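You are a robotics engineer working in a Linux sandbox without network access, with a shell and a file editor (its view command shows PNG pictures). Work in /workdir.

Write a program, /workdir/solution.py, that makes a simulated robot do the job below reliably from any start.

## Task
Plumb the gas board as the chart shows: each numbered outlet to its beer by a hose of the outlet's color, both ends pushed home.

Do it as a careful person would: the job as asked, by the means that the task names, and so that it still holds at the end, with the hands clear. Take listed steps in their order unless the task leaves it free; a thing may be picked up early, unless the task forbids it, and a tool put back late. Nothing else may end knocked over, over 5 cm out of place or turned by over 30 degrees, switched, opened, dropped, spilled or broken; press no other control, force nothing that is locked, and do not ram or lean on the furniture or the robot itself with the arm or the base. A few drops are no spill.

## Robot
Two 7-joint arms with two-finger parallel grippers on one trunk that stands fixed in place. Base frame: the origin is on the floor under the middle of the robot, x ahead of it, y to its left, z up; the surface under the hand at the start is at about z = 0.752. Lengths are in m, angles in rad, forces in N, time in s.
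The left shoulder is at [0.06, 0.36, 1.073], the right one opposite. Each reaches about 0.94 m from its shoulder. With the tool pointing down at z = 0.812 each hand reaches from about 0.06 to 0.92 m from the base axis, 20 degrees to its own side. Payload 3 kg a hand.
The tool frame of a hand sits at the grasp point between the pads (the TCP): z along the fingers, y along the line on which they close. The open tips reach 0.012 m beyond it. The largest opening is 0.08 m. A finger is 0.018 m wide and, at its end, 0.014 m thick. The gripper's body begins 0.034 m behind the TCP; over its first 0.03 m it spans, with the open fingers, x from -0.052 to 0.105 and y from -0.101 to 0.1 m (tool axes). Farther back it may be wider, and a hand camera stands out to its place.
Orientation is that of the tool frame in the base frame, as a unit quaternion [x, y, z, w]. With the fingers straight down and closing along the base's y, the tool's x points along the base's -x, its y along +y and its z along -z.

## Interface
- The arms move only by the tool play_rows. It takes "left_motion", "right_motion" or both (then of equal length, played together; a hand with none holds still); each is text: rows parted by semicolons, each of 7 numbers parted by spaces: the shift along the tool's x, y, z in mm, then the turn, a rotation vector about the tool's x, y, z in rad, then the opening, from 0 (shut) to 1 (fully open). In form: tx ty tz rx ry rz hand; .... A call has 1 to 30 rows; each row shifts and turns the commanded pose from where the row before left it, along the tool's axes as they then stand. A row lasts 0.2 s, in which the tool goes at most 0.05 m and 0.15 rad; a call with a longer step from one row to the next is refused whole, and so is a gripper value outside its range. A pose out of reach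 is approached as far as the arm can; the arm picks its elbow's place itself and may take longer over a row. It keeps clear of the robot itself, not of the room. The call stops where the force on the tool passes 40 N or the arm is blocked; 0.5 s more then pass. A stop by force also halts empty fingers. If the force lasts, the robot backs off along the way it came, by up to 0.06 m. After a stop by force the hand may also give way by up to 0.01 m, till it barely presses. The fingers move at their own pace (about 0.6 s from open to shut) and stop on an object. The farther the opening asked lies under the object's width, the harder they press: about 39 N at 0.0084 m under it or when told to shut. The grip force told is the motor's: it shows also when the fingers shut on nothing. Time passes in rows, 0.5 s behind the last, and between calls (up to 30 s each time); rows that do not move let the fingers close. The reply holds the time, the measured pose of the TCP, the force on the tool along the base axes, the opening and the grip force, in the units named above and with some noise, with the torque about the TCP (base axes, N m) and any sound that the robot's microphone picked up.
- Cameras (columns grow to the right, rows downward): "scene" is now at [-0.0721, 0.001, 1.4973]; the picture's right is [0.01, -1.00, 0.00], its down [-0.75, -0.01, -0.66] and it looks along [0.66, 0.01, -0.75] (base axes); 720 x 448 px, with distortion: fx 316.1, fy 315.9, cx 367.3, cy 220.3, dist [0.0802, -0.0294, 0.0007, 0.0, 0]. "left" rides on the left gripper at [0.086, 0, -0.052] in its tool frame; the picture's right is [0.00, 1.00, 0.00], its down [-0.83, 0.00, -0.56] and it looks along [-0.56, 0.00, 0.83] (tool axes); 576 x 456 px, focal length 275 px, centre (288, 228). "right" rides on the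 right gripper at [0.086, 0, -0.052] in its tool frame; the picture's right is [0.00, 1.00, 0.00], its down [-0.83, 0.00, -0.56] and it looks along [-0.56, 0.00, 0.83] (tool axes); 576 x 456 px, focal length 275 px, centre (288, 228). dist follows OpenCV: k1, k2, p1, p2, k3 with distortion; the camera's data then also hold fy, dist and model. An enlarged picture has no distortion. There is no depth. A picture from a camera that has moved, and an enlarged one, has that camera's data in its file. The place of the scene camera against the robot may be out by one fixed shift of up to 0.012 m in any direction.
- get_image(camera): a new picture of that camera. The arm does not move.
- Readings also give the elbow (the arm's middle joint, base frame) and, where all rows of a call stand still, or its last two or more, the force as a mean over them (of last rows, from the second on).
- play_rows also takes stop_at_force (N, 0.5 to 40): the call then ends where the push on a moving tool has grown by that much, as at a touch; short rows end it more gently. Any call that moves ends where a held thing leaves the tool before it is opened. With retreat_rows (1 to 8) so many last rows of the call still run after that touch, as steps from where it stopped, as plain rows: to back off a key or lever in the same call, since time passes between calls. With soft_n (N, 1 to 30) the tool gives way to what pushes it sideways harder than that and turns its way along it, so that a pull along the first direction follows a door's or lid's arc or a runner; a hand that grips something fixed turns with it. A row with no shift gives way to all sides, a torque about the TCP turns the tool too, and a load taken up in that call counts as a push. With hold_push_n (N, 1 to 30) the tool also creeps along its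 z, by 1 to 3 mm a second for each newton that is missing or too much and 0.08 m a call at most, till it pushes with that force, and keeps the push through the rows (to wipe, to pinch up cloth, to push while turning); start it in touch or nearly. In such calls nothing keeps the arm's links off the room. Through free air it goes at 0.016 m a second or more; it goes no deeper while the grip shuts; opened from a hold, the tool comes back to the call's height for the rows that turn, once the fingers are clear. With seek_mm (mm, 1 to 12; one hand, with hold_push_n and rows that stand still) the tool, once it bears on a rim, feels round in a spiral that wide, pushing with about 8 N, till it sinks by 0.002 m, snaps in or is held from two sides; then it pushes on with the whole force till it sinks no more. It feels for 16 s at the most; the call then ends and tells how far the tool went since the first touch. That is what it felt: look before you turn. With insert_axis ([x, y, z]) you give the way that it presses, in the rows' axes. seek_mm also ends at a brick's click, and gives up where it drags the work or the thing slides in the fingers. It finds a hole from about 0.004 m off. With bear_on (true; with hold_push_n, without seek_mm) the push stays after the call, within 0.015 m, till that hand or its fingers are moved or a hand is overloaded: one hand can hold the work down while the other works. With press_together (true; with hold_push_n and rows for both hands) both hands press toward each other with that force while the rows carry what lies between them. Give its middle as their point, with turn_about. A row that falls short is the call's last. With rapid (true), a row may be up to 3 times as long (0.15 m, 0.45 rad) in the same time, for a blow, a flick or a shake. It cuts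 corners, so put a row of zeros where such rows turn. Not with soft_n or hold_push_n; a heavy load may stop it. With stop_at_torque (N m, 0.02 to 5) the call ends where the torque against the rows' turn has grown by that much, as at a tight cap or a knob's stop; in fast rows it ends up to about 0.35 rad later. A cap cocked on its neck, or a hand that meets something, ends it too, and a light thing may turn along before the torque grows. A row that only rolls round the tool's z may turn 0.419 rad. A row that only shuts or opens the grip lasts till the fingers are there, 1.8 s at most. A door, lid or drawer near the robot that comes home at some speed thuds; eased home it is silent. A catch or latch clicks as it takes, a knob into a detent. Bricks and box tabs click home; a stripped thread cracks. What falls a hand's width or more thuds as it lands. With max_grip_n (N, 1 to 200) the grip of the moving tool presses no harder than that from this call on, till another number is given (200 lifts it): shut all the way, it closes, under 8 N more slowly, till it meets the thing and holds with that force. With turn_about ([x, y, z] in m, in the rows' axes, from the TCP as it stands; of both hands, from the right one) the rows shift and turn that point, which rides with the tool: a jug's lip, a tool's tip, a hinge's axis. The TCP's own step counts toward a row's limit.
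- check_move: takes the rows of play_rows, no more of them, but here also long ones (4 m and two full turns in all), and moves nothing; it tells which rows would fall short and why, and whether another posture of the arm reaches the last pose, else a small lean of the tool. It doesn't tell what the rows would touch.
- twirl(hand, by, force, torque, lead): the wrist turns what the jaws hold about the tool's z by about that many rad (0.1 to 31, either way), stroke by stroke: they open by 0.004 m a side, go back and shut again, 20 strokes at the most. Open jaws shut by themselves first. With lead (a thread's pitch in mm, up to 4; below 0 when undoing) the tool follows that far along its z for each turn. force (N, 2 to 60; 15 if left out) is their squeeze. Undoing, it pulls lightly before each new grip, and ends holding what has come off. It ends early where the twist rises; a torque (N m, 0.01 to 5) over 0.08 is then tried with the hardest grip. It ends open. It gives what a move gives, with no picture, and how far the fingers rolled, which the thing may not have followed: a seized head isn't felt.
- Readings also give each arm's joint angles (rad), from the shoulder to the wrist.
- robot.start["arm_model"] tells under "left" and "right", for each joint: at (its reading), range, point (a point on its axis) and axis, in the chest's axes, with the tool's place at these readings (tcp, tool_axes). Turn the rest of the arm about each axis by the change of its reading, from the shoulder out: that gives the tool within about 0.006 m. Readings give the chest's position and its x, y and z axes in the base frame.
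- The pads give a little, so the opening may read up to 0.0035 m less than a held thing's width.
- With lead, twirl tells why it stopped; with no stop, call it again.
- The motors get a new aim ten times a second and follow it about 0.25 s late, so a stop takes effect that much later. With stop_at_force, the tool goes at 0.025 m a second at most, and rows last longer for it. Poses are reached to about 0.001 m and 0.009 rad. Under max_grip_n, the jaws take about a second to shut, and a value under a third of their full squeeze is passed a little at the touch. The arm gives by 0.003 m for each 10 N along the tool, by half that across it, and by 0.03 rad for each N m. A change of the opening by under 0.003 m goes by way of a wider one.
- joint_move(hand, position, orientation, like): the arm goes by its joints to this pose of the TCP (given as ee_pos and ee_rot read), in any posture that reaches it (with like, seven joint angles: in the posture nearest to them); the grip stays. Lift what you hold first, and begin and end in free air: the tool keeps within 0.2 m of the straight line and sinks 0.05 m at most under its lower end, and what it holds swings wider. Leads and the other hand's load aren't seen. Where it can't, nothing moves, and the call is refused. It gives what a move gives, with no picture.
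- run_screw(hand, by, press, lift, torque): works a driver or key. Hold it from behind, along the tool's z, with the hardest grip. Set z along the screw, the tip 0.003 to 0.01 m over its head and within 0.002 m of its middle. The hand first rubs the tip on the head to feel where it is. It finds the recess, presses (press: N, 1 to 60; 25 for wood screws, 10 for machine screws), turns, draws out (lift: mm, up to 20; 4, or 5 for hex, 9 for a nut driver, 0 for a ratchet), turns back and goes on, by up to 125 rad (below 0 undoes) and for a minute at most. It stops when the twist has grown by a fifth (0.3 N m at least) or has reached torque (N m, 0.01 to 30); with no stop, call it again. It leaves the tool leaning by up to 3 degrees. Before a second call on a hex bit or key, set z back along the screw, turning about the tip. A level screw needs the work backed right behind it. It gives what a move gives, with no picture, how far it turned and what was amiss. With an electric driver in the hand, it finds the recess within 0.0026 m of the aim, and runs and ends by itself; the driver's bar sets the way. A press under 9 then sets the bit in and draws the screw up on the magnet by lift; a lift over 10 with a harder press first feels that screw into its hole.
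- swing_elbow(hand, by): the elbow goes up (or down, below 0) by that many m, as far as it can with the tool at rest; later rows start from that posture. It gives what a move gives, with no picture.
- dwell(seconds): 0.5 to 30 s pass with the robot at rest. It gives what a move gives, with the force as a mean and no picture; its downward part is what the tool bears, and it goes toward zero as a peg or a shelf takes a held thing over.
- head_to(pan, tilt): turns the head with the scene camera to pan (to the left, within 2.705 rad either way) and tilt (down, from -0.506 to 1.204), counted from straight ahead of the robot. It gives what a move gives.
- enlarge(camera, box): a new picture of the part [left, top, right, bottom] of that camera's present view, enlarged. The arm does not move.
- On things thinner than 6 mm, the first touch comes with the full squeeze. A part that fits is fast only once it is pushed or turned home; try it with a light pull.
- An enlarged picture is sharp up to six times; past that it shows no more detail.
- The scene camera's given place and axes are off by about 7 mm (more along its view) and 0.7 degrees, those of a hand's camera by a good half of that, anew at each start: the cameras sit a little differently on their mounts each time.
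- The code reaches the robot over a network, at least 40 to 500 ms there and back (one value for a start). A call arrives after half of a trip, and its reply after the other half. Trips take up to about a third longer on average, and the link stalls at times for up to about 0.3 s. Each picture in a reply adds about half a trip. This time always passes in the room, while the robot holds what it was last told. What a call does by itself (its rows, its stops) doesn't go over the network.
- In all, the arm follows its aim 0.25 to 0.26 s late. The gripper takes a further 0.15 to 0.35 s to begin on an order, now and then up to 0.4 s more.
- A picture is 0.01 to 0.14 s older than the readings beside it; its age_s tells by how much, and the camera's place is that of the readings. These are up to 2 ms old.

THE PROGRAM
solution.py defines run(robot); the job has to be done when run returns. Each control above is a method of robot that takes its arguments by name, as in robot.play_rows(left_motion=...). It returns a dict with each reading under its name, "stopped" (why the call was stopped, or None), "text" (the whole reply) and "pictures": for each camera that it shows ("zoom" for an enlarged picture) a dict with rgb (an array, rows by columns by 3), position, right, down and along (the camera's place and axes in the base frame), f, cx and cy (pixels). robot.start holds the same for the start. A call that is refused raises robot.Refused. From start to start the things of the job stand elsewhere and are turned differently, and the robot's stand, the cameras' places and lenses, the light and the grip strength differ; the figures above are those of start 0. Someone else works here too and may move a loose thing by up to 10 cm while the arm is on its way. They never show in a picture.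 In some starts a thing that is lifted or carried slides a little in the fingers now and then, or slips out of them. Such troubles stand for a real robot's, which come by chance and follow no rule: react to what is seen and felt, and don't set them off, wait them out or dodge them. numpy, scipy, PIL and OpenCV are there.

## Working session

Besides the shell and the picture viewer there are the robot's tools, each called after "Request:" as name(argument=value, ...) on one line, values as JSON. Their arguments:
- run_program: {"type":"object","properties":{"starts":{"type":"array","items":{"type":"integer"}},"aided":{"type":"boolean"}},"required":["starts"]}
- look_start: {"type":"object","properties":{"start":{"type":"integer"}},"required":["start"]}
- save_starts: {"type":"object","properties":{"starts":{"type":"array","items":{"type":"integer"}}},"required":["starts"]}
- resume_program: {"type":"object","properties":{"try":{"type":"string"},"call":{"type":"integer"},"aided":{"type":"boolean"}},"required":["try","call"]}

Start 0 reads:
clock: 0.0
left_ee_pos: [0.6388, 0.2517, 1.0099]
left_ee_rot: [-0.001, 1.0, 0.0, 0.0]
left_contact_force: [0.8, -0.1, 1.1]
left_moment: [-0.03, 0.0, -0.01]
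left_opening: 0.0801
left_grasp_force: 0.1
left_joint angles: [0.119, 0.185, 0.07, 1.995, -0.016, 0.963, 0.195]
left_elbow: [0.1914, 0.3389, 1.3687]
right_ee_pos: [0.5292, -0.1315, 1.1042]
right_ee_rot: [0.0, 1.0, 0.0, 0.0]
right_contact_force: [0.0, -0.1, 0.5]
right_moment: [-0.02, 0.0, -0.02]
right_opening: 0.0801
right_grasp_force: 0.0
right_joint angles: [0.356, -0.101, 0.093, 2.1, 0.01, 1.143, 0.445]
right_elbow: [0.1053, -0.3357, 1.3976]
chest position: [-0.0001, 0.0001, 1.073]
chest axes: [[1.0, 0.0004, 0.0], [-0.0004, 1.0, 0.0], [0.0, 0.0, 1.0]]
head pan, tilt: [0.01, 0.843]
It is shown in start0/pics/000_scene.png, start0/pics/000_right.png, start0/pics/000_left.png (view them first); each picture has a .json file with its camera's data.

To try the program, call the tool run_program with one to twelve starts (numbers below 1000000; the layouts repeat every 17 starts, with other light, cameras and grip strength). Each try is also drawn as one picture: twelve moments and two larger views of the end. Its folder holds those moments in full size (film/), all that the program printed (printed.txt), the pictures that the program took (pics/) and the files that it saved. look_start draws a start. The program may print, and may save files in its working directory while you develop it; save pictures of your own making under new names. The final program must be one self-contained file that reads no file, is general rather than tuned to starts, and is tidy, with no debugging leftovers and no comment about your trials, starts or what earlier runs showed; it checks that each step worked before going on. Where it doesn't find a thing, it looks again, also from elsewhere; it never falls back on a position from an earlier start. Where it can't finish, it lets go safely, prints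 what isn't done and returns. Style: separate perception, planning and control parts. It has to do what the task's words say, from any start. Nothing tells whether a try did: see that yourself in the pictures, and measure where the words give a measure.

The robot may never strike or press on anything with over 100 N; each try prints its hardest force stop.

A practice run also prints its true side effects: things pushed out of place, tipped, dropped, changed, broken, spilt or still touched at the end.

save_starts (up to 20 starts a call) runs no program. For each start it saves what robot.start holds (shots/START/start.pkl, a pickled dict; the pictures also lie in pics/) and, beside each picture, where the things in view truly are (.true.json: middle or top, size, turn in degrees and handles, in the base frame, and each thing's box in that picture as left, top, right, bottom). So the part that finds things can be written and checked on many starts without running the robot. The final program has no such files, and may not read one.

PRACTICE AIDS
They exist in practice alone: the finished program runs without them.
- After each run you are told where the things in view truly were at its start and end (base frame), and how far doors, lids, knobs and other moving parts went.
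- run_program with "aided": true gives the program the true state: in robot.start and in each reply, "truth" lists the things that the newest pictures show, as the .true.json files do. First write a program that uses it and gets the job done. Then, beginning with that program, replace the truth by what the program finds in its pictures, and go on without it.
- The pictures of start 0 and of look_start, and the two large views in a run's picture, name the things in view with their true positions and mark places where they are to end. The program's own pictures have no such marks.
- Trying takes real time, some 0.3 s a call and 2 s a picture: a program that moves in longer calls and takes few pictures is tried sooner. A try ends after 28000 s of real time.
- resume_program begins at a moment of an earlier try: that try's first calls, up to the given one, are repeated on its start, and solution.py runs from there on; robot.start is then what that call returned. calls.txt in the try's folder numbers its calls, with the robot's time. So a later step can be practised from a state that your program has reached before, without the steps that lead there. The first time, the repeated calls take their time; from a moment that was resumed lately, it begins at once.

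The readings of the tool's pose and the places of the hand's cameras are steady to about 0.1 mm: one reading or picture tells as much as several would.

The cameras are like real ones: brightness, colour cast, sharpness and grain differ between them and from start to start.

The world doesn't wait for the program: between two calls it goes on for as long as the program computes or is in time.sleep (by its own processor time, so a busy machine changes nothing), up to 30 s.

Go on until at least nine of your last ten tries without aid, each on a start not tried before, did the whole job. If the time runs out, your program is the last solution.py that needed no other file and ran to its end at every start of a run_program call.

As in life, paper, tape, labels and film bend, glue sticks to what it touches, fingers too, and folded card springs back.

```bash
cd /workdir; ls -laR . | head -50; cat start0/pics/*.json; nproc; free -g; python3 --version
```

```text
.:
total 16
drwxr-xr-x  4 agent agent 4096 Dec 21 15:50 .
drwxr-xr-x 22 root  root  4096 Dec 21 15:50 ..
drwxr-xr-x  2 agent agent 4096 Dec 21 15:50 pics
drwxr-xr-x  3 agent agent 4096 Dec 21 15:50 start0

./pics:
total 8
drwxr-xr-x 2 agent agent 4096 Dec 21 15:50 .
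drwxr-xr-x 4 agent agent 4096 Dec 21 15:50 ..

./start0:
total 12
drwxr-xr-x 3 agent agent 4096 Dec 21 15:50 .
drwxr-xr-x 4 agent agent 4096 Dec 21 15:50 ..
drwxr-xr-x 2 agent agent 4096 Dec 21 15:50 pics

./start0/pics:
total 1140
drwxr-xr-x 2 agent agent   4096 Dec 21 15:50 .
drwxr-xr-x 3 agent agent   4096 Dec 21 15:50 ..
-rw-r--r-- 1 agent agent    191 Jan  1  1970 000_left.json
-rw-r--r-- 1 agent agent 329675 Jan  1  1970 000_left.png
-rw-r--r-- 1 agent agent    192 Jan  1  1970 000_right.json
-rw-r--r-- 1 agent agent 377090 Jan  1  1970 000_right.png
-rw-r--r-- 1 agent agent    273 Jan  1  1970 000_scene.json
-rw-r--r-- 1 agent agent 432392 Jan  1  1970 000_scene.png
{"position": [0.5522, 0.2524, 1.0611], "right": [0.0002, 1.0, 0.0], "down": [0.827, -0.0001, 0.5621], "along": [0.5621, -0.0001, -0.827], "f": 275.1, "cx": 288.0, "cy": 228.0, "age_s": 0.029}{"position": [0.4431, -0.132, 1.1562], "right": [0.0001, 1.0, -0.0002], "down": [0.827, -0.0, 0.5622], "along": [0.5622, -0.0002, -0.827], "f": 275.1, "cx": 288.0, "cy": 228.0, "age_s": 0.022}{"position": [-0.0721, 0.001, 1.4973], "right": [0.0117, -0.9999, 0.0], "down": [-0.7471, -0.0088, -0.6646], "along": [0.6646, 0.0078, -0.7472], "f": 316.1, "cx": 367.3, "cy": 220.3, "fy": 315.9, "dist": [0.0802, -0.0294, 0.0007, 0.0, 0], "model": "radial", "age_s": 0.029}2
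               total        used        free      shared  buff/cache   available
Mem:               3           0           3           0           0           3
Swap:              0           0           0
Python 3.13.15
```

View /workdir/start0/pics/000_scene.png

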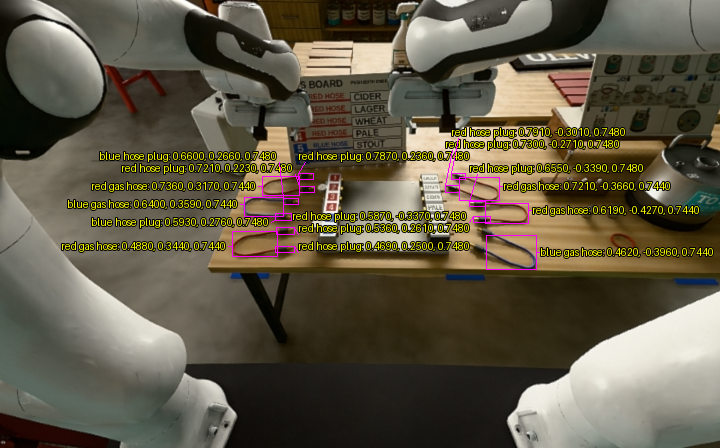

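View /workdir/start0/pics/000_right.png

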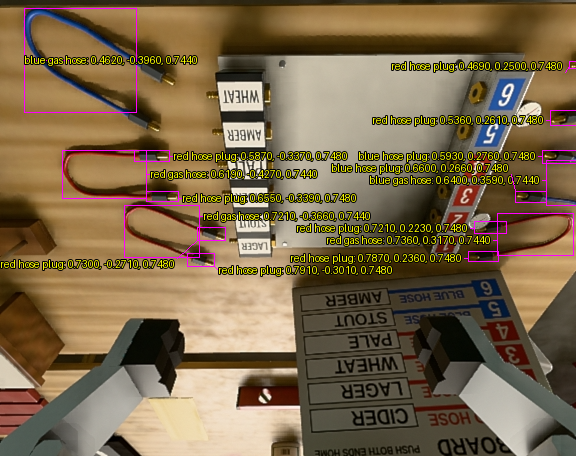

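View /workdir/start0/pics/000_left.png

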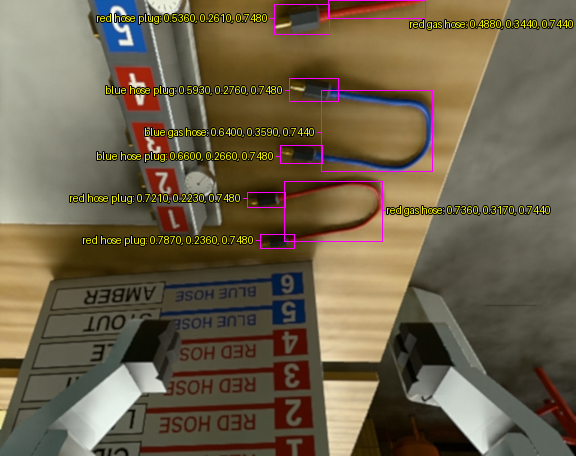

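Request:
save_starts(starts=[0,1,2,3,4,5,6,7,8,9,10,11,12,13,14,15,16])

```text
shots/0: start.pkl, pics/000_scene.true.json, pics/000_right.true.json, pics/000_left.true.json
shots/1: start.pkl, pics/000_scene.true.json, pics/000_right.true.json, pics/000_left.true.json
shots/2: start.pkl, pics/000_scene.true.json, pics/000_right.true.json, pics/000_left.true.json
shots/3: start.pkl, pics/000_scene.true.json, pics/000_right.true.json, pics/000_left.true.json
shots/4: start.pkl, pics/000_scene.true.json, pics/000_right.true.json, pics/000_left.true.json
shots/5: start.pkl, pics/000_scene.true.json, pics/000_right.true.json, pics/000_left.true.json
shots/6: start.pkl, pics/000_scene.true.json, pics/000_right.true.json, pics/000_left.true.json
shots/7: start.pkl, pics/000_scene.true.json, pics/000_right.true.json, pics/000_left.true.json
shots/8: start.pkl, pics/000_scene.true.json, pics/000_right.true.json, pics/000_left.true.json
shots/9: start.pkl, pics/000_scene.true.json, pics/000_right.true.json, pics/000_left.true.json
shots/10: start.pkl, pics/000_scene.true.json, pics/000_right.true.json, pics/000_left.true.json
shots/11: start.pkl, pics/000_scene.true.json, pics/000_right.true.json, pics/000_left.true.json
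shots/12: start.pkl, pics/000_scene.true.json, pics/000_right.true.json, pics/000_left.true.json
shots/13: start.pkl, pics/000_scene.true.json, pics/000_right.true.json, pics/000_left.true.json
shots/14: start.pkl, pics/000_scene.true.json, pics/000_right.true.json, pics/000_left.true.json
shots/15: start.pkl, pics/000_scene.true.json, pics/000_right.true.json, pics/000_left.true.json
shots/16: start.pkl, pics/000_scene.true.json, pics/000_right.true.json, pics/000_left.true.json
```

Request:
look_start(start=1)

```text
clock: 0.0
left_ee_pos: [0.5224, 0.2041, 1.1004]
left_ee_rot: [0.0, 1.0, 0.0, 0.0]
left_contact_force: [0.5, 0.0, 0.7]
left_moment: [0.01, -0.01, 0.01]
left_opening: 0.0801
left_grasp_force: 0.0
left_joint angles: [0.211, -0.201, 0.108, 2.218, 0.024, 1.124, 0.307]
left_elbow: [0.0742, 0.3466, 1.3991]
right_ee_pos: [0.5113, -0.3613, 1.0744]
right_ee_rot: [0.0, 1.0, 0.0, 0.0]
right_contact_force: [-1.3, -0.7, -0.4]
right_moment: [0.01, 0.0, 0.04]
right_opening: 0.08
right_grasp_force: 0.1
right_joint angles: [0.007, -0.29, -0.01, 2.377, -0.003, 1.054, 0.0]
right_elbow: [0.048, -0.3607, 1.3988]
chest position: [0.0001, -0.0001, 1.0731]
chest axes: [[1.0, 0.0, 0.0], [0.0, 1.0, 0.0], [0.0, 0.0, 1.0]]
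head pan, tilt: [-0.201, 0.867]
pictures: runs/002_start1/pics/000_scene.png, runs/002_start1/pics/000_right.png, runs/002_start1/pics/000_left.png
```

View /workdir/runs/002_start1/pics/000_scene.png

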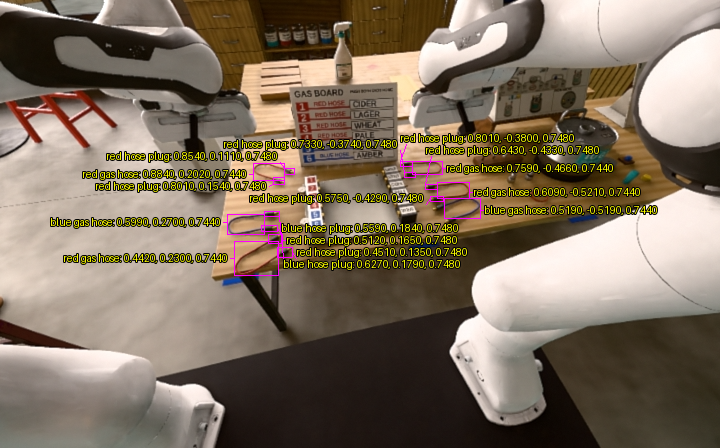

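```bash
cd /workdir; mkdir -p tmp; python3 -c "
import pickle, numpy as np, cv2
from PIL import Image
ims=[]
for s in range(17):
    d=pickle.load(open(f'shots/{s}/start.pkl','rb'))
    im=d['pictures']['scene']['rgb']
    print(s,d['left_ee_pos'],d['right_ee_pos'],d['text'].split('\n')[-1],d['pictures']['scene']['position'],d['pictures']['scene']['f'],d['pictures']['left']['f'], d['chest position'])
    ims.append(im)
ims.append(ims[0]*0)
for k in range(3):
    g=np.vstack([np.hstack(ims[6*k+2*r:6*k+2*r+2]) for r in range(3)])
    Image.fromarray(g).save(f'tmp/sc{k}.png')
"; python3 -c "
import sys,pkgutil
print(sorted(m.name for m in pkgutil.iter_modules() if not m.name.startswith('_') and m.name not in sys.stdlib_module_names))
import cv2,scipy,PIL,numpy; print(cv2.__version__,scipy.__version__,PIL.__version__,numpy.__version__)"
```

```text
0 [0.6388, 0.2517, 1.0099] [0.5292, -0.1315, 1.1042] head pan, tilt: [0.01, 0.843] [-7.2100e-02  1.0000e-03  1.4973e+00] 316.1 275.1 [-0.0001, 0.0001, 1.073]
1 [0.5224, 0.2041, 1.1004] [0.5113, -0.3613, 1.0744] head pan, tilt: [-0.201, 0.867] [-0.0756 -0.0181  1.4952] 269.0 275.1 [0.0001, -0.0001, 1.0731]
2 [0.5764, 0.2333, 1.0225] [0.5681, -0.1579, 1.1024] head pan, tilt: [-0.155, 0.852] [-0.0737 -0.0141  1.4966] 281.2 275.1 [-0.0001, -0.0, 1.073]
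3 [0.6419, 0.1959, 1.0471] [0.5183, -0.2388, 1.0883] head pan, tilt: [-0.065, 0.803] [-0.0697 -0.0061  1.5011] 307.2 275.1 [0.0002, -0.0001, 1.0731]
4 [0.5727, 0.3699, 1.0659] [0.5211, -0.2255, 1.1079] head pan, tilt: [0.003, 0.831] [-7.1300e-02  3.0000e-04  1.4985e+00] 352.5 275.1 [0.0, 0.0002, 1.0732]
5 [0.4731, 0.3418, 1.0271] [0.5311, -0.1866, 1.0368] head pan, tilt: [0.065, 0.787] [-0.0687  0.0061  1.5026] 287.9 275.1 [-0.0, 0.0, 1.0731]
6 [0.5907, 0.2868, 1.0707] [0.6253, -0.2112, 1.0853] head pan, tilt: [-0.052, 0.787] [-0.0686 -0.005   1.5027] 366.7 275.1 [0.0001, 0.0002, 1.0731]
7 [0.5239, 0.286, 1.0213] [0.6462, -0.1847, 1.1087] head pan, tilt: [0.028, 0.796] [-0.0691  0.0025  1.5017] 280.1 275.1 [0.0, 0.0001, 1.0731]
8 [0.527, 0.213, 1.0629] [0.5238, -0.3066, 1.0175] head pan, tilt: [-0.136, 0.826] [-0.0718 -0.0126  1.499 ] 307.3 275.1 [0.0, -0.0, 1.0731]
9 [0.5635, 0.2071, 1.0547] [0.5086, -0.1745, 1.0557] head pan, tilt: [-0.047, 0.824] [-0.0709 -0.0044  1.4992] 276.5 275.1 [-0.0001, -0.0002, 1.073]
10 [0.4798, 0.228, 1.0112] [0.5814, -0.3433, 1.0176] head pan, tilt: [-0.208, 0.894] [-0.0774 -0.0182  1.4928] 342.5 275.1 [-0.0001, 0.0002, 1.073]
11 [0.5107, 0.3666, 1.1069] [0.4084, -0.0413, 1.0782] head pan, tilt: [0.065, 0.82] [-0.0707  0.006   1.4995] 312.5 275.1 [-0.0002, 0.0001, 1.0731]
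12 [0.4891, 0.3086, 1.1088] [0.5757, -0.1483, 1.0445] head pan, tilt: [-0.044, 0.838] [-0.0718 -0.004   1.4978] 354.9 275.1 [0.0, -0.0, 1.073]
13 [0.4816, 0.397, 1.0515] [0.4075, -0.0498, 1.0549] head pan, tilt: [0.005, 0.834] [-7.1500e-02  5.0000e-04  1.4982e+00] 274.2 275.1 [0.0, 0.0001, 1.073]
14 [0.5552, 0.3433, 1.0137] [0.6159, -0.2123, 0.9993] head pan, tilt: [-0.002, 0.829] [-7.1100e-02 -3.0000e-04  1.4987e+00] 337.6 275.1 [0.0, 0.0, 1.073]
15 [0.536, 0.4169, 1.0277] [0.4804, -0.0681, 1.0194] head pan, tilt: [0.005, 0.826] [-7.090e-02  6.000e-04  1.499e+00] 342.6 275.1 [0.0, 0.0, 1.073]
16 [0.6043, 0.2158, 1.0415] [0.517, -0.204, 1.0021] head pan, tilt: [0.009, 0.819] [-7.0400e-02  8.0000e-04  1.4997e+00] 289.5 275.1 [-0.0, 0.0, 1.073]
['OpenGL', 'PIL', 'absl', 'cv2', 'etils', 'fsspec', 'glfw', 'importlib_resources', 'mujoco', 'numpy', 'robot_link', 'scipy', 'test', 'typing_extensions', 'xxlimited', 'xxlimited_35', 'xxsubtype', 'zipp']
4.12.0 1.16.1 12.3.0 2.3.5
```

View /workdir/tmp/sc0.png

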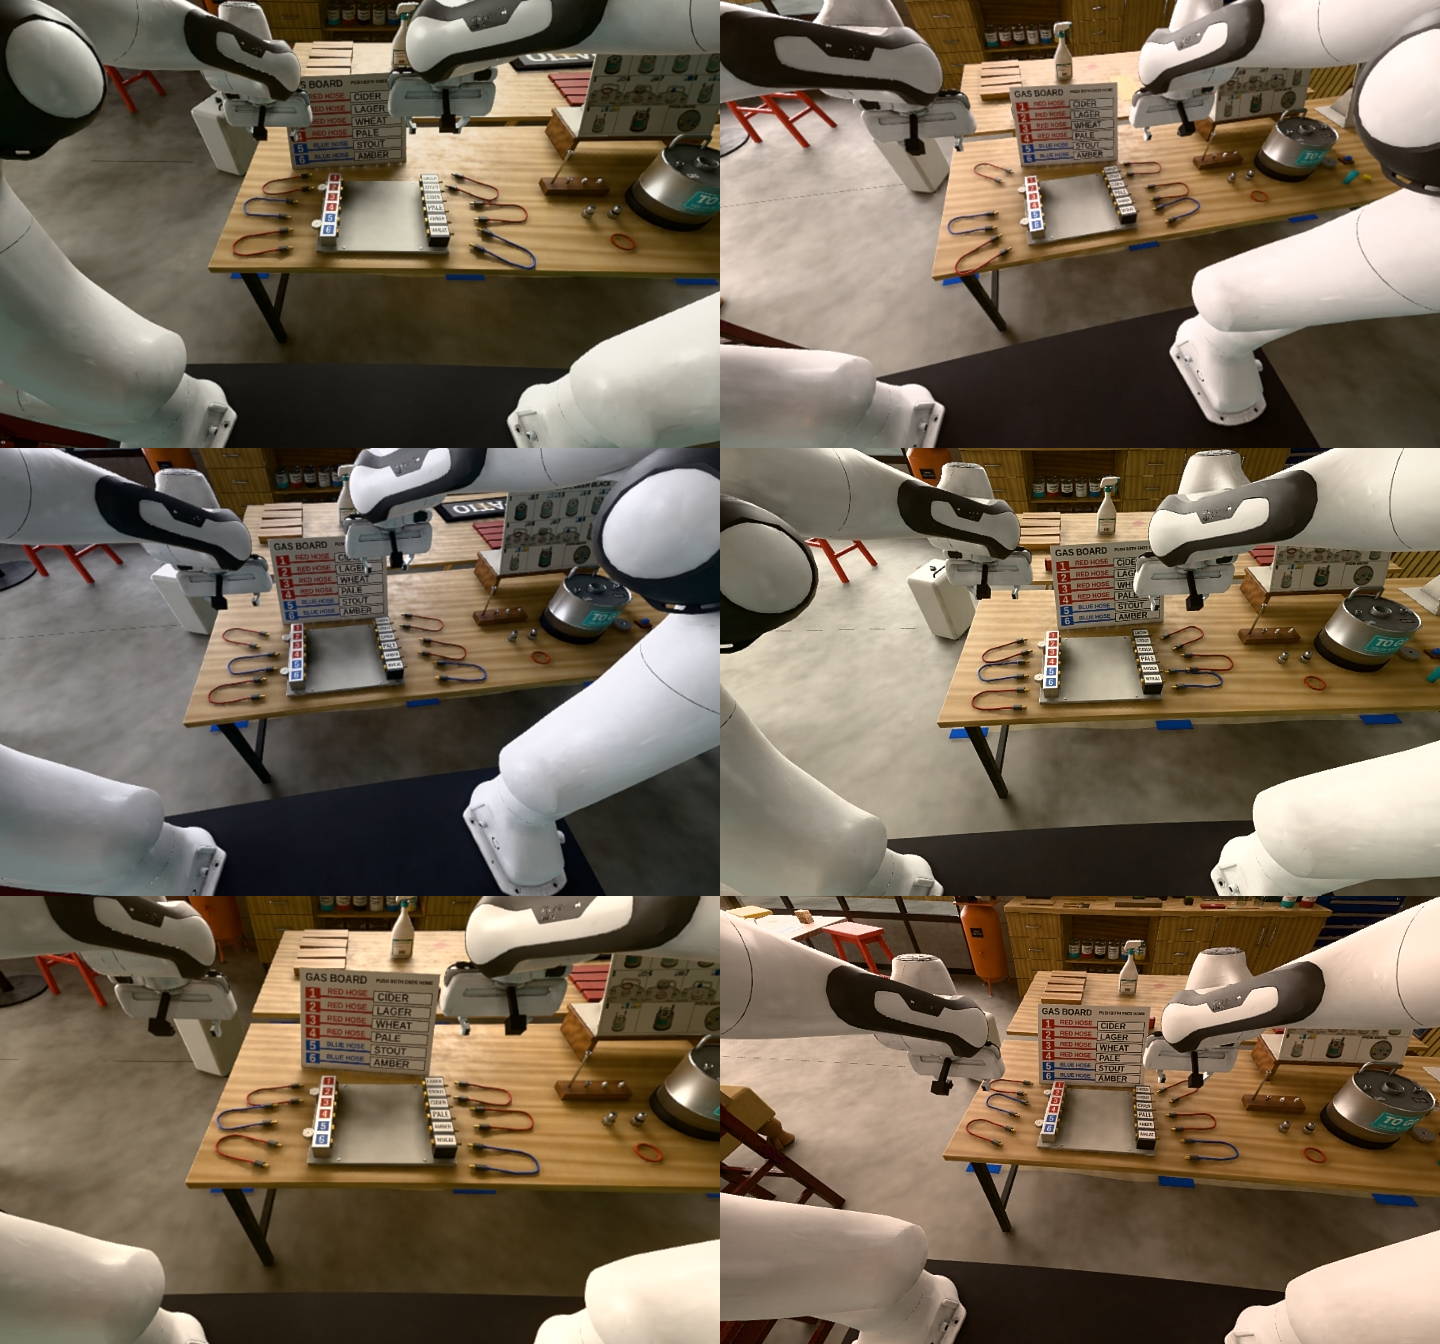

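View /workdir/tmp/sc1.png

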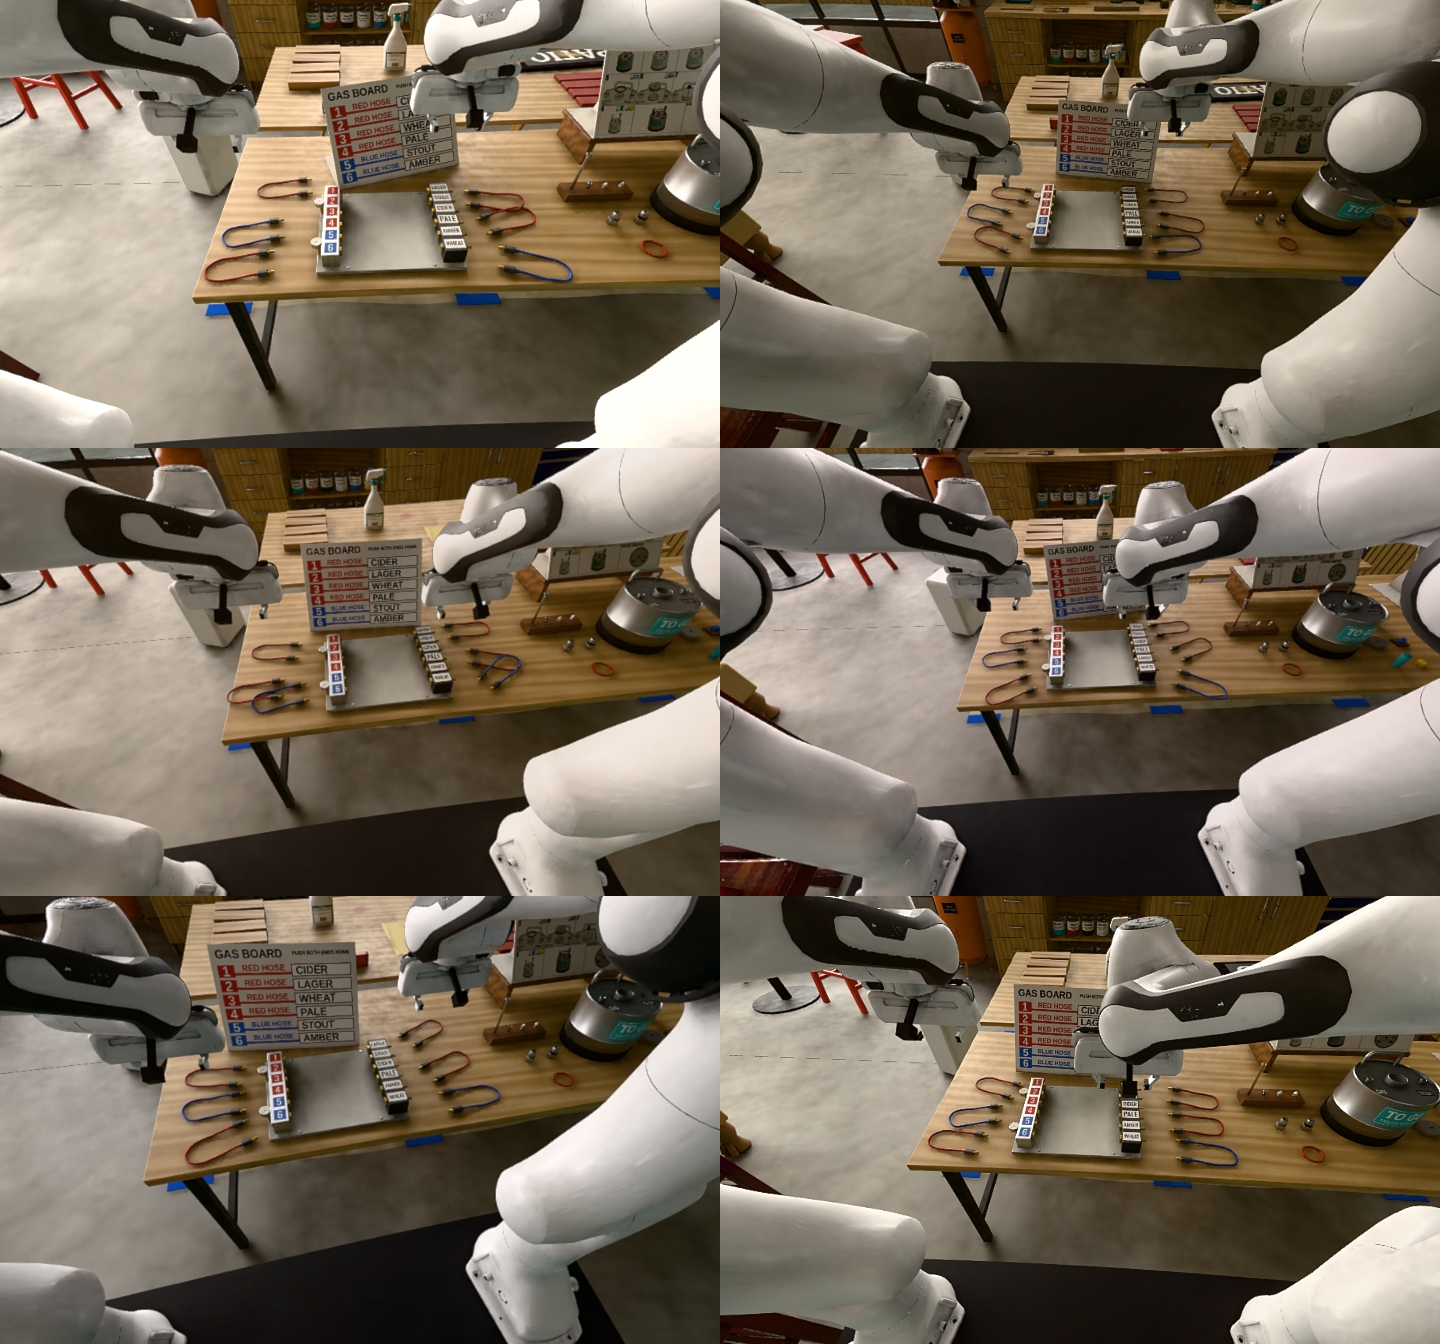

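View /workdir/tmp/sc2.png

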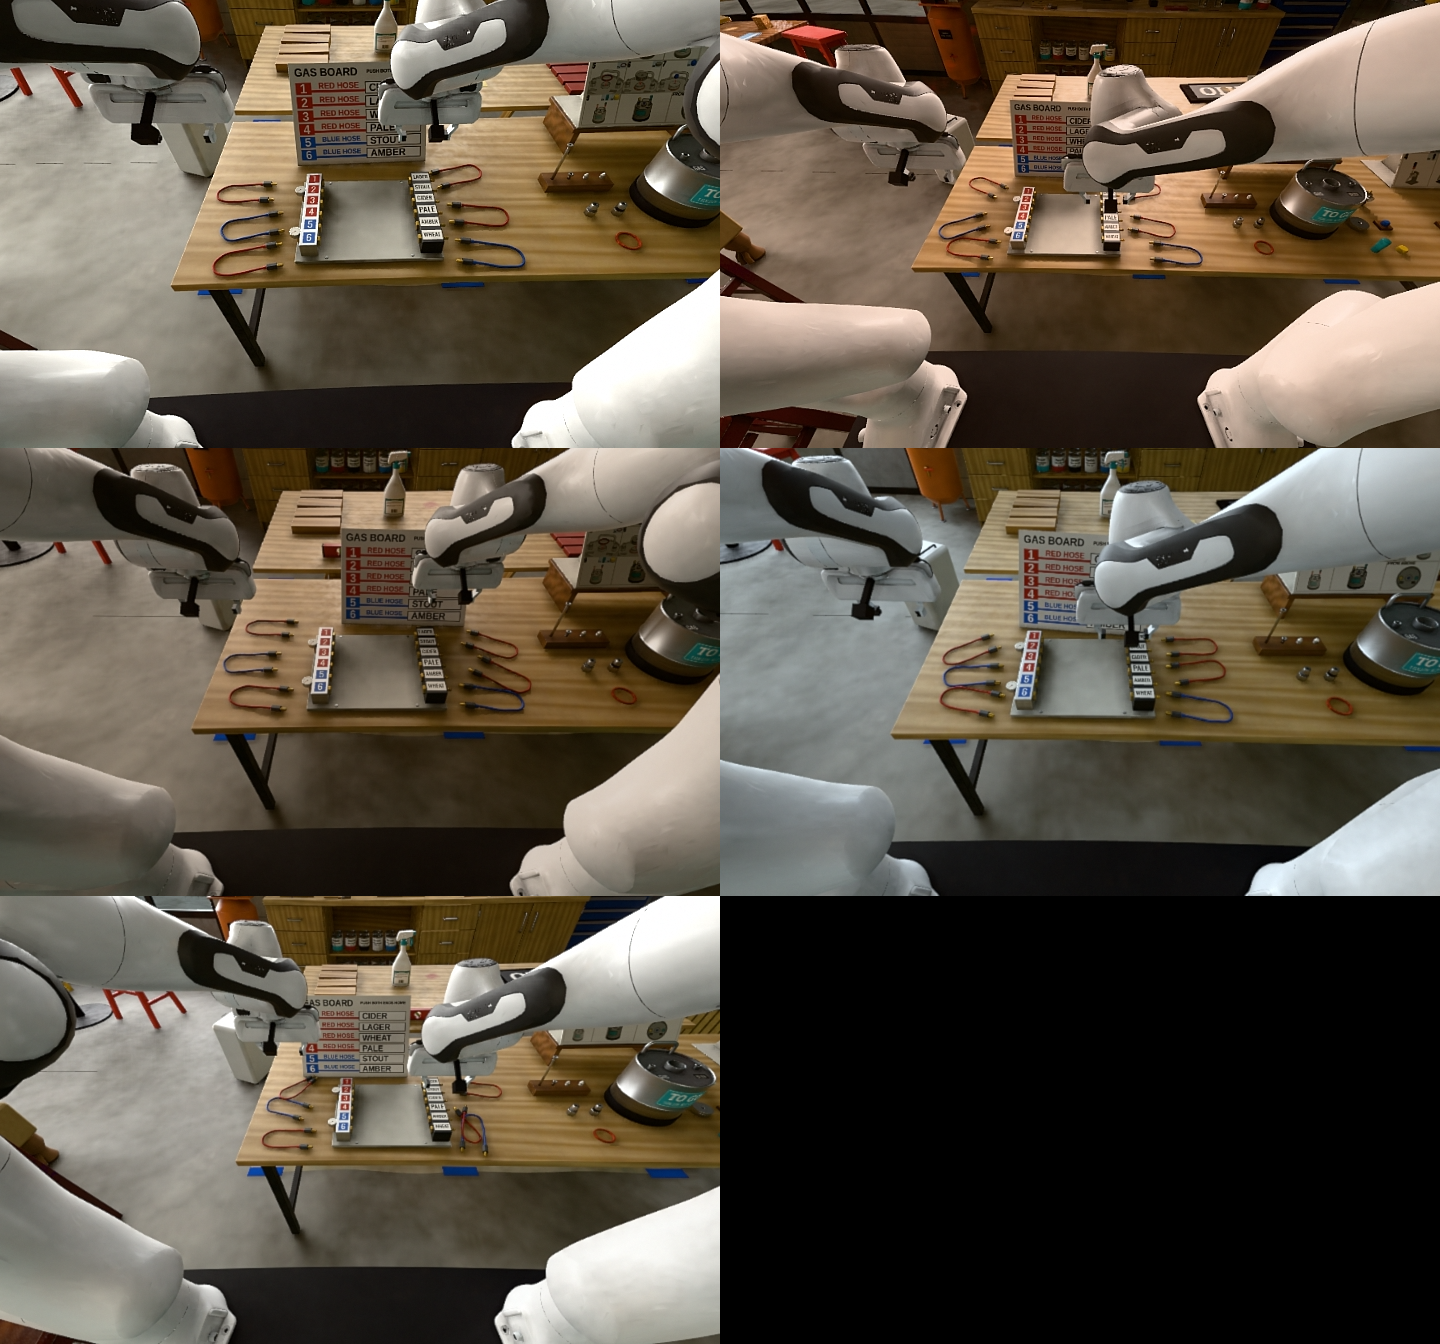

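```bash
cd /workdir; mkdir -p dev; cat > dev/lib0.py <<'EOF'
import numpy as np, pickle, time
from scipy.spatial.transform import Rotation as Rot
def R_of(q): return Rot.from_quat(q).as_matrix()
def down(yaw, pitch=0.0, roll=0.0):
    """tool pointing down, yaw about base z; pitch about the tool's y"""
    return Rot.from_euler('z',yaw).as_matrix()@np.diag([-1.,1,-1])@Rot.from_euler('y',pitch).as_matrix()@Rot.from_euler('x',roll).as_matrix()
class H:
    def __init__(s,robot):
        s.r=robot; s.last=robot.start; s.op={'left':1.0,'right':1.0}; s.pics={}
    def pose(s,h): return np.array(s.last[h+'_ee_pos']),R_of(s.last[h+'_ee_rot'])
    def rows(s,h,p1,R1,op=None,step=0.04,astep=0.13):
        p0,R0=s.pose(h)
        if op is not None: s.op[h]=op
        rv=Rot.from_matrix(R0.T@R1).as_rotvec()
        n=max(1,int(np.ceil(max(np.linalg.norm(p1-p0)/step,np.linalg.norm(rv)/astep))))
        out=[];R=R0
        for i in range(n):
            d=R.T@(p1-p0)/n*1000
            out.append(' '.join('%.4f'%v for v in [*d,*(rv/n),s.op[h]]))
            R=R@Rot.from_rotvec(rv/n).as_matrix()
        return out
    def go(s,h,p1,R1,op=None,step=0.04,verbose=True,**kw):
        rows=s.rows(h,np.array(p1,float),R1,op,step)
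        for i in range(0,len(rows),30):
            t=time.time()
            s.last=s.r.play_rows(**{h+'_motion':';'.join(rows[i:i+30])},**kw)
            if verbose: print('go',h,np.round(p1,4),'->',s.last[h+'_ee_pos'],s.last['stopped'],'F',s.last[h+'_contact_force'],'op',s.last[h+'_opening'],'clk',s.last['clock'],list(s.last.get('pictures',{})),'%.1fs'%(time.time()-t))
            if s.last['stopped']: break
        return s.last
    def pic(s,name,cam,box=None):
        r=s.r.get_image(camera=cam) if box is None else s.r.enlarge(camera=cam,box=box)
        p=list(r['pictures'].values())[0]
        s.pics[name]=p
        print(name,list(r['pictures']),p['rgb'].shape,{k:v for k,v in p.items() if k!='rgb'})
        return p
    def save(s,f='pics.pkl'): pickle.dump(s.pics,open(f,'wb'))
EOF
cat > solution.py <<'EOF'
import sys; sys.path.insert(0,'/workdir/dev')
from lib0 import *
def run(robot):
    h=H(robot)
    print([a for a in dir(robot) if not a.startswith('_')])
    h.go('left',[0.5,0.42,1.1],down(0))
    print(h.last['text'])
    h.go('right',[0.5,-0.42,1.1],down(0))
    h.pic('s','scene')
    h.pic('s_board','scene',[300,160,460,260])
    h.pic('s_chart','scene',[280,70,440,170])
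    h.go('right',[0.62,-0.05,1.0],down(0,0.0))
    h.pic('r0','right')
    h.go('right',[0.62,0.0,0.9],down(np.pi/2,0.0))
    h.pic('r1','right')
    h.pic('r1z','right',[144,60,432,288])
    h.go('right',[0.62,0.04,0.83],down(np.pi/2,0.0))
    h.pic('r2','right')
    h.pic('r2z','right',[216,150,360,264])
    h.go('right',[0.62,-0.05,0.9],down(-np.pi/2+0.01,0.0))
    h.pic('r3','right')
    h.pic('r3z','right',[144,60,432,288])
    h.go('right',[0.62,-0.11,0.83],down(-np.pi/2,0.0))
    h.pic('r4','right')
    h.pic('r4z','right',[216,150,360,264])
    h.go('right',[0.62,-0.11,0.9],down(-np.pi/2,0.0))
    h.go('right',[0.62,-0.33,0.9],down(-np.pi/2,0.0))
    h.go('right',[0.62,-0.33,0.82],down(-np.pi/2,0.0))
    h.pic('r5','right')
    h.pic('r5z','right',[144,60,432,288])
    print(h.last['text'])
    h.save()
EOF
```

```text
(no output)
```

Request:
run_program(starts=[0], aided=true)

```text
start 0: the program ran to its end; ended at 24 s after 24 calls; force stops 0; side effects: none; picture: runs/003_start0/film.png
truly, at the start (base frame, m): red gas hose middle [0.488, 0.344, 0.744]; red hose plug middle [0.469, 0.25, 0.748], turned -170.0 degrees; red hose plug middle [0.536, 0.261, 0.748], turned -171.0 degrees; red gas hose middle [0.619, -0.427, 0.744]; red hose plug middle [0.587, -0.337, 0.748], turned -1.0 degrees; red hose plug middle [0.655, -0.339, 0.748], turned -1.0 degrees; red gas hose middle [0.736, 0.317, 0.744]; red hose plug middle [0.721, 0.223, 0.748], turned -169.0 degrees; red hose plug middle [0.787, 0.236, 0.748], turned -169.0 degrees; red gas hose middle [0.721, -0.366, 0.744]; red hose plug middle [0.73, -0.271, 0.748], turned -26.0 degrees; red hose plug middle [0.791, -0.301, 0.748], turned -26.0 degrees; blue gas hose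 middle [0.64, 0.359, 0.744]; blue hose plug middle [0.593, 0.276, 0.748], turned 171.0 degrees; blue hose plug middle [0.66, 0.266, 0.748], turned 171.0 degrees; blue gas hose middle [0.462, -0.396, 0.744]
truly, at the end (base frame, m): red gas hose middle [0.488, 0.344, 0.744]; red hose plug middle [0.469, 0.25, 0.748], turned -170.0 degrees; red hose plug middle [0.536, 0.261, 0.748], turned -171.0 degrees; red gas hose middle [0.619, -0.427, 0.744]; red hose plug middle [0.587, -0.337, 0.748], turned -1.0 degrees; red hose plug middle [0.655, -0.339, 0.748], turned -1.0 degrees; red gas hose middle [0.736, 0.317, 0.744]; red hose plug middle [0.721, 0.223, 0.748], turned -169.0 degrees; red hose plug middle [0.787, 0.236, 0.748], turned -169.0 degrees; red gas hose middle [0.721, -0.366, 0.744]; red hose plug middle [0.73, -0.271, 0.748], turned -26.0 degrees; blue gas hose middle [0.64, 0.359, 0.744]; blue hose plug middle [0.593, 0.276, 0.748], turned 171.0 degrees; blue hose plug middle [0.66, 0.266, 0.748], turned 171.0 degrees; blue gas hose middle [0.462, -0.396, 0.744]; blue hose plug middle [0.478, -0.302, 0.748], turned -31.0 degrees
-0.0056]), 'down': array([ 0.014 , -0.8277,  0.5609]), 'along': array([ 0.0027, -0.561 , -0.8278]), 'f': 550.1, 'cx': 288.0, 'cy': 336.0, 'age_s': 0.039}
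go right [ 0.62 -0.11  0.83] -> [0.6203, -0.1109, 0.8287] None F [-0.3, -1.2, 0.1] op 0.0801 clk 19.4 [] 1.3s
r4 ['right'] (456, 576, 3) {'position': array([ 0.6205, -0.0245,  0.8808]), 'right': array([1.    , 0.0013, 0.0043]), 'down': array([-0.0014, -0.8251,  0.5651]), 'along': array([ 0.0043, -0.5651, -0.8251]), 'f': 275.1, 'cx': 288.0, 'cy': 228.0, 'age_s': 0.027}
r4z ['zoom'] (456, 576, 3) {'position': array([ 0.6204, -0.0246,  0.8809]), 'right': array([1.    , 0.001 , 0.0042]), 'down': array([-0.0015, -0.8249,  0.5653]), 'along': array([ 0.0041, -0.5653, -0.8249]), 'f': 1100.3, 'cx': 288.0, 'cy': 312.0, 'age_s': 0.033}
go right [ 0.62 -0.11  0.9 ] -> [0.6193, -0.1115, 0.9016] None F [0.1, -0.1, -0.8] op 0.0801 clk 20.6 [] 0.8s
go right [ 0.62 -0.33  0.9 ] -> [0.6201, -0.3299, 0.8998] None F [0.6, 0.4, -0.6] op 0.0801 clk 22.4 [] 1.3s
go right [ 0.62 -0.33  0.82] -> [0.6193, -0.3298, 0.8218] None F [0.2, -0.4, -0.6] op 0.0801 clk 23.4 [] 0.9s
r5 ['right'] (456, 576, 3) {'position': array([ 0.6198, -0.2442,  0.8736]), 'right': array([ 1.    , -0.0034,  0.0014]), 'down': array([-0.0037, -0.827 ,  0.5621]), 'along': array([-8.000e-04, -5.621e-01, -8.270e-01]), 'f': 275.1, 'cx': 288.0, 'cy': 228.0, 'age_s': 0.049}
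r5z ['zoom'] (456, 576, 3) {'position': array([ 0.6197, -0.2443,  0.8735]), 'right': array([ 1.    , -0.0036,  0.0015]), 'down': array([-0.0039, -0.827 ,  0.5622]), 'along': array([-8.000e-04, -5.622e-01, -8.270e-01]), 'f': 550.1, 'cx': 288.0, 'cy': 336.0, 'age_s': 0.046}
clock: 23.4
left_ee_pos: [0.5007, 0.4202, 1.0995]
left_ee_rot: [-0.001, 1.0, 0.0, 0.0]
left_contact_force: [-0.8, 0.5, -0.4]
left_moment: [0.02, -0.04, -0.02]
left_opening: 0.0801
left_grasp_force: 0.0
left_joint angles: [-0.037, -0.333, -0.091, 2.351, -0.033, 1.122, -0.108]
left_elbow: [0.036, 0.3657, 1.3992]
right_ee_pos: [0.6193, -0.3298, 0.8218]
right_ee_rot: [0.708, 0.706, 0.001, 0.001]
right_contact_force: [0.2, -0.4, -0.6]
right_moment: [-0.02, -0.02, 0.02]
right_opening: 0.0801
right_grasp_force: 0.0
right_joint angles: [0.417, 0.478, -0.346, 2.171, 0.309, 0.538, 1.414]
right_elbow: [0.2646, -0.3008, 1.3163]
right joints allow a turn about the tool's z of: [1.047, -5.934]
chest position: [-0.0004, 0.0002, 1.073]
chest axes: [[1.0, 0.0, 0.0003], [0.0, 1.0, -0.0001], [-0.0003, 0.0001, 1.0]]
head pan, tilt: [0.01, 0.843]
```

```bash
cd /workdir; ls -R runs/003_start0; cat runs/003_start0/calls.txt | cut -c1-200; cut -c1-220 runs/003_start0/printed.txt | head -60
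```

```text
runs/003_start0:
calls.txt
film
film.png
pics
pics.pkl
printed.txt
solution.py

runs/003_start0/film:
00_0s.png
01_0s.png
02_4s.png
03_4s.png
04_11s.png
05_11s.png
06_18s.png
07_18s.png
08_23s.png
09_23s.png
10_24s.png
11_24s.png

runs/003_start0/pics:
000_left.json
000_left.png
000_right.json
000_right.png
000_scene.json
000_scene.png
003_scene.json
003_scene.png
004_zoom.json
004_zoom.png
005_zoom.json
005_zoom.png
007_right.json
007_right.png
010_right.json
010_right.png
011_zoom.json
011_zoom.png
013_right.json
013_right.png
014_zoom.json
014_zoom.png
017_right.json
017_right.png
018_zoom.json
018_zoom.png
020_right.json
020_right.png
021_zoom.json
021_zoom.png
026_right.json
026_right.png
027_zoom.json
027_zoom.png
1 1.8 s play_rows
2 4.0 s play_rows
3 4.1 s get_image
4 4.2 s enlarge
5 4.3 s enlarge
6 7.2 s play_rows
7 7.3 s get_image
8 10.5 s play_rows
9 10.6 s get_image
10 10.7 s enlarge
11 12.1 s play_rows
12 12.2 s get_image
13 12.3 s enlarge
14 17.9 s play_rows
15 18.0 s get_image
16 18.1 s enlarge
17 19.4 s play_rows
18 19.5 s get_image
19 19.6 s enlarge
20 20.6 s play_rows
21 22.4 s play_rows
22 23.4 s play_rows
23 23.5 s get_image
24 23.6 s enlarge
['Refused', 'start']
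go left [0.5  0.42 1.1 ] -> [0.5011, 0.4202, 1.0993] None F [0.0, -0.9, -0.2] op 0.0801 clk 1.8 [] 1.1s
clock: 1.8
left_ee_pos: [0.5011, 0.4202, 1.0993]
left_ee_rot: [0.0, 1.0, -0.001, 0.001]
left_contact_force: [0.0, -0.9, -0.2]
left_moment: [0.0, 0.03, 0.02]
left_opening: 0.0801
left_grasp_force: 0.1
left_joint angles: [-0.037, -0.333, -0.093, 2.353, -0.031, 1.121, -0.11]
left_elbow: [0.036, 0.3657, 1.3992]
right_ee_pos: [0.5296, -0.1316, 1.1039]
right_ee_rot: [0.0, 1.0, 0.0, 0.0]
right_contact_force: [0.3, -0.2, 0.1]
right_moment: [-0.01, 0.03, 0.01]
right_opening: 0.0801
right_grasp_force: 0.0
right_joint angles: [0.358, -0.101, 0.093, 2.1, 0.01, 1.143, 0.445]
right_elbow: [0.1053, -0.3357, 1.3976]
left joints allow a turn about the tool's z of: [4.363, -2.269]
chest position: [0.0002, -0.0, 1.073]
chest axes: [[1.0, 0.0001, -0.0003], [-0.0001, 1.0, 0.0001], [0.0003, -0.0001, 1.0]]
head pan, tilt: [0.01, 0.843]
go right [ 0.5  -0.42  1.1 ] -> [0.4991, -0.4199, 1.1016] None F [-0.5, 0.5, 0.3] op 0.0801 clk 4.0 [] 2.2s
s ['scene'] (448, 720, 3) {'position': array([-7.2200e-02,  1.0000e-03,  1.4973e+00]), 'right': array([ 1.120e-02, -9.999e-01, -1.000e-04]), 'down': array([-0.7471, -0.0083, -0.6647]), 'along': array([ 0.6646,  0.0075, -
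s_board ['zoom'] (450, 720, 3) {'position': array([-7.2100e-02,  1.1000e-03,  1.4973e+00]), 'right': array([ 0.0112, -0.9999,  0.    ]), 'down': array([-0.7471, -0.0084, -0.6646]), 'along': array([ 0.6646,  0.0074, -0.74
s_chart ['zoom'] (450, 720, 3) {'position': array([-7.2100e-02,  1.0000e-03,  1.4973e+00]), 'right': array([ 0.0113, -0.9999,  0.    ]), 'down': array([-0.7471, -0.0084, -0.6646]), 'along': array([ 0.6646,  0.0075, -0.74
go right [ 0.62 -0.05  1.  ] -> [0.623, -0.0502, 0.9973] None F [-0.7, -0.5, 0.3] op 0.0801 clk 7.2 [] 2.4s
r0 ['right'] (456, 576, 3) {'position': array([ 0.5373, -0.0509,  1.0495]), 'right': array([ 5.0e-04,  1.0e+00, -1.8e-03]), 'down': array([8.277e-01, 6.000e-04, 5.611e-01]), 'along': array([ 0.5611, -0.0017, -0.8277]), '
go right [0.62 0.   0.9 ] -> [0.6179, -0.0009, 0.8999] None F [-0.7, -0.3, 0.4] op 0.0801 clk 10.5 [] 2.8s
r1 ['right'] (456, 576, 3) {'position': array([ 0.6187, -0.0878,  0.9517]), 'right': array([-1.0e+00, -1.6e-03,  4.0e-04]), 'down': array([-0.0011,  0.8251,  0.565 ]), 'along': array([-0.0012,  0.565 , -0.8251]), 'f': 27
r1z ['zoom'] (456, 576, 3) {'position': array([ 0.6186, -0.0879,  0.9518]), 'right': array([-1.e+00,  1.e-04,  2.e-04]), 'down': array([2.000e-04, 8.249e-01, 5.652e-01]), 'along': array([-0.    ,  0.5652, -0.8249]), 'f':
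go right [0.62 0.04 0.83] -> [0.6207, 0.0425, 0.8294] None F [0.5, 0.0, -0.2] op 0.0801 clk 12.1 [] 0.9s
r2 ['right'] (456, 576, 3) {'position': array([ 0.6195, -0.0448,  0.8812]), 'right': array([-1.    ,  0.0105, -0.0011]), 'down': array([0.0081, 0.8275, 0.5614]), 'along': array([ 0.0068,  0.5614, -0.8275]), 'f': 275.1, '
r2z ['zoom'] (456, 576, 3) {'position': array([ 0.6197, -0.0451,  0.8817]), 'right': array([-1.    ,  0.0105, -0.0028]), 'down': array([0.0072, 0.827 , 0.5622]), 'along': array([ 0.0082,  0.5621, -0.827 ]), 'f': 1100.3, 
go right [ 0.62 -0.05  0.9 ] -> [0.6205, -0.0512, 0.9003] None F [0.4, 0.6, 0.1] op 0.0801 clk 17.9 [] 4.0s
r3 ['right'] (456, 576, 3) {'position': array([0.6201, 0.0349, 0.9527]), 'right': array([ 0.9999,  0.0119, -0.0058]), 'down': array([ 0.0131, -0.8278,  0.5608]), 'along': array([ 0.0019, -0.5609, -0.8279]), 'f': 275.1, '
r3z ['zoom'] (456, 576, 3) {'position': array([0.6201, 0.0349, 0.9527]), 'right': array([ 0.9999,  0.013 , -0.0056]), 'down': array([ 0.014 , -0.8277,  0.5609]), 'along': array([ 0.0027, -0.561 , -0.8278]), 'f': 550.1, '
go right [ 0.62 -0.11  0.83] -> [0.6203, -0.1109, 0.8287] None F [-0.3, -1.2, 0.1] op 0.0801 clk 19.4 [] 1.3s
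r4 ['right'] (456, 576, 3) {'position': array([ 0.6205, -0.0245,  0.8808]), 'right': array([1.    , 0.0013, 0.0043]), 'down': array([-0.0014, -0.8251,  0.5651]), 'along': array([ 0.0043, -0.5651, -0.8251]), 'f': 275.1, '
r4z ['zoom'] (456, 576, 3) {'position': array([ 0.6204, -0.0246,  0.8809]), 'right': array([1.    , 0.001 , 0.0042]), 'down': array([-0.0015, -0.8249,  0.5653]), 'along': array([ 0.0041, -0.5653, -0.8249]), 'f': 1100.3, 
go right [ 0.62 -0.11  0.9 ] -> [0.6193, -0.1115, 0.9016] None F [0.1, -0.1, -0.8] op 0.0801 clk 20.6 [] 0.8s
go right [ 0.62 -0.33  0.9 ] -> [0.6201, -0.3299, 0.8998] None F [0.6, 0.4, -0.6] op 0.0801 clk 22.4 [] 1.3s
go right [ 0.62 -0.33  0.82] -> [0.6193, -0.3298, 0.8218] None F [0.2, -0.4, -0.6] op 0.0801 clk 23.4 [] 0.9s
r5 ['right'] (456, 576, 3) {'position': array([ 0.6198, -0.2442,  0.8736]), 'right': array([ 1.    , -0.0034,  0.0014]), 'down': array([-0.0037, -0.827 ,  0.5621]), 'along': array([-8.000e-04, -5.621e-01, -8.270e-01]), '
r5z ['zoom'] (456, 576, 3) {'position': array([ 0.6197, -0.2443,  0.8735]), 'right': array([ 1.    , -0.0036,  0.0015]), 'down': array([-0.0039, -0.827 ,  0.5622]), 'along': array([-8.000e-04, -5.622e-01, -8.270e-01]), '
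clock: 23.4
left_ee_pos: [0.5007, 0.4202, 1.0995]
left_ee_rot: [-0.001, 1.0, 0.0, 0.0]
left_contact_force: [-0.8, 0.5, -0.4]
left_moment: [0.02, -0.04, -0.02]
left_opening: 0.0801
left_grasp_force: 0.0
left_joint angles: [-0.037, -0.333, -0.091, 2.351, -0.033, 1.122, -0.108]
left_elbow: [0.036, 0.3657, 1.3992]
right_ee_pos: [0.6193, -0.3298, 0.8218]
right_ee_rot: [0.708, 0.706, 0.001, 0.001]
right_contact_force: [0.2, -0.4, -0.6]
right_moment: [-0.02, -0.02, 0.02]
right_opening: 0.0801
```

```bash
cd /workdir; cat > dev/mont.py <<'EOF'
import sys, numpy as np
from PIL import Image, ImageDraw
def mont(files,out,cols=3,scale=1.0):
    ims=[Image.open(f).convert('RGB') if isinstance(f,str) else Image.fromarray(f) for f in files]
    w=int(max(i.width for i in ims)*scale);h=int(max(i.height for i in ims)*scale)
    rows=(len(ims)+cols-1)//cols
    M=Image.new('RGB',(w*cols,h*rows))
    for k,i in enumerate(ims):
        if scale!=1: i=i.resize((int(i.width*scale),int(i.height*scale)),Image.LANCZOS)
        M.paste(i,((k%cols)*w,(k//cols)*h))
        if isinstance(files[k],str): ImageDraw.Draw(M).text(((k%cols)*w+3,(k//cols)*h+3),files[k].split('/')[-1],fill=(255,255,0))
    M.save(out)
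if __name__=='__main__':
    mont(sys.argv[4:],sys.argv[1],int(sys.argv[2]),float(sys.argv[3]))
EOF
P=runs/003_start0/pics; python3 dev/mont.py tmp/a.png 2 1 $P/004_zoom.png $P/005_zoom.png $P/007_right.png $P/010_right.png;  python3 dev/mont.py tmp/b.png 3 1 $P/011_zoom.png $P/013_right.png $P/014_zoom.png $P/017_right.png $P/018_zoom.png $P/020_right.png $P/021_zoom.png $P/026_right.png $P/027_zoom.png
```

```text
(no output)
```

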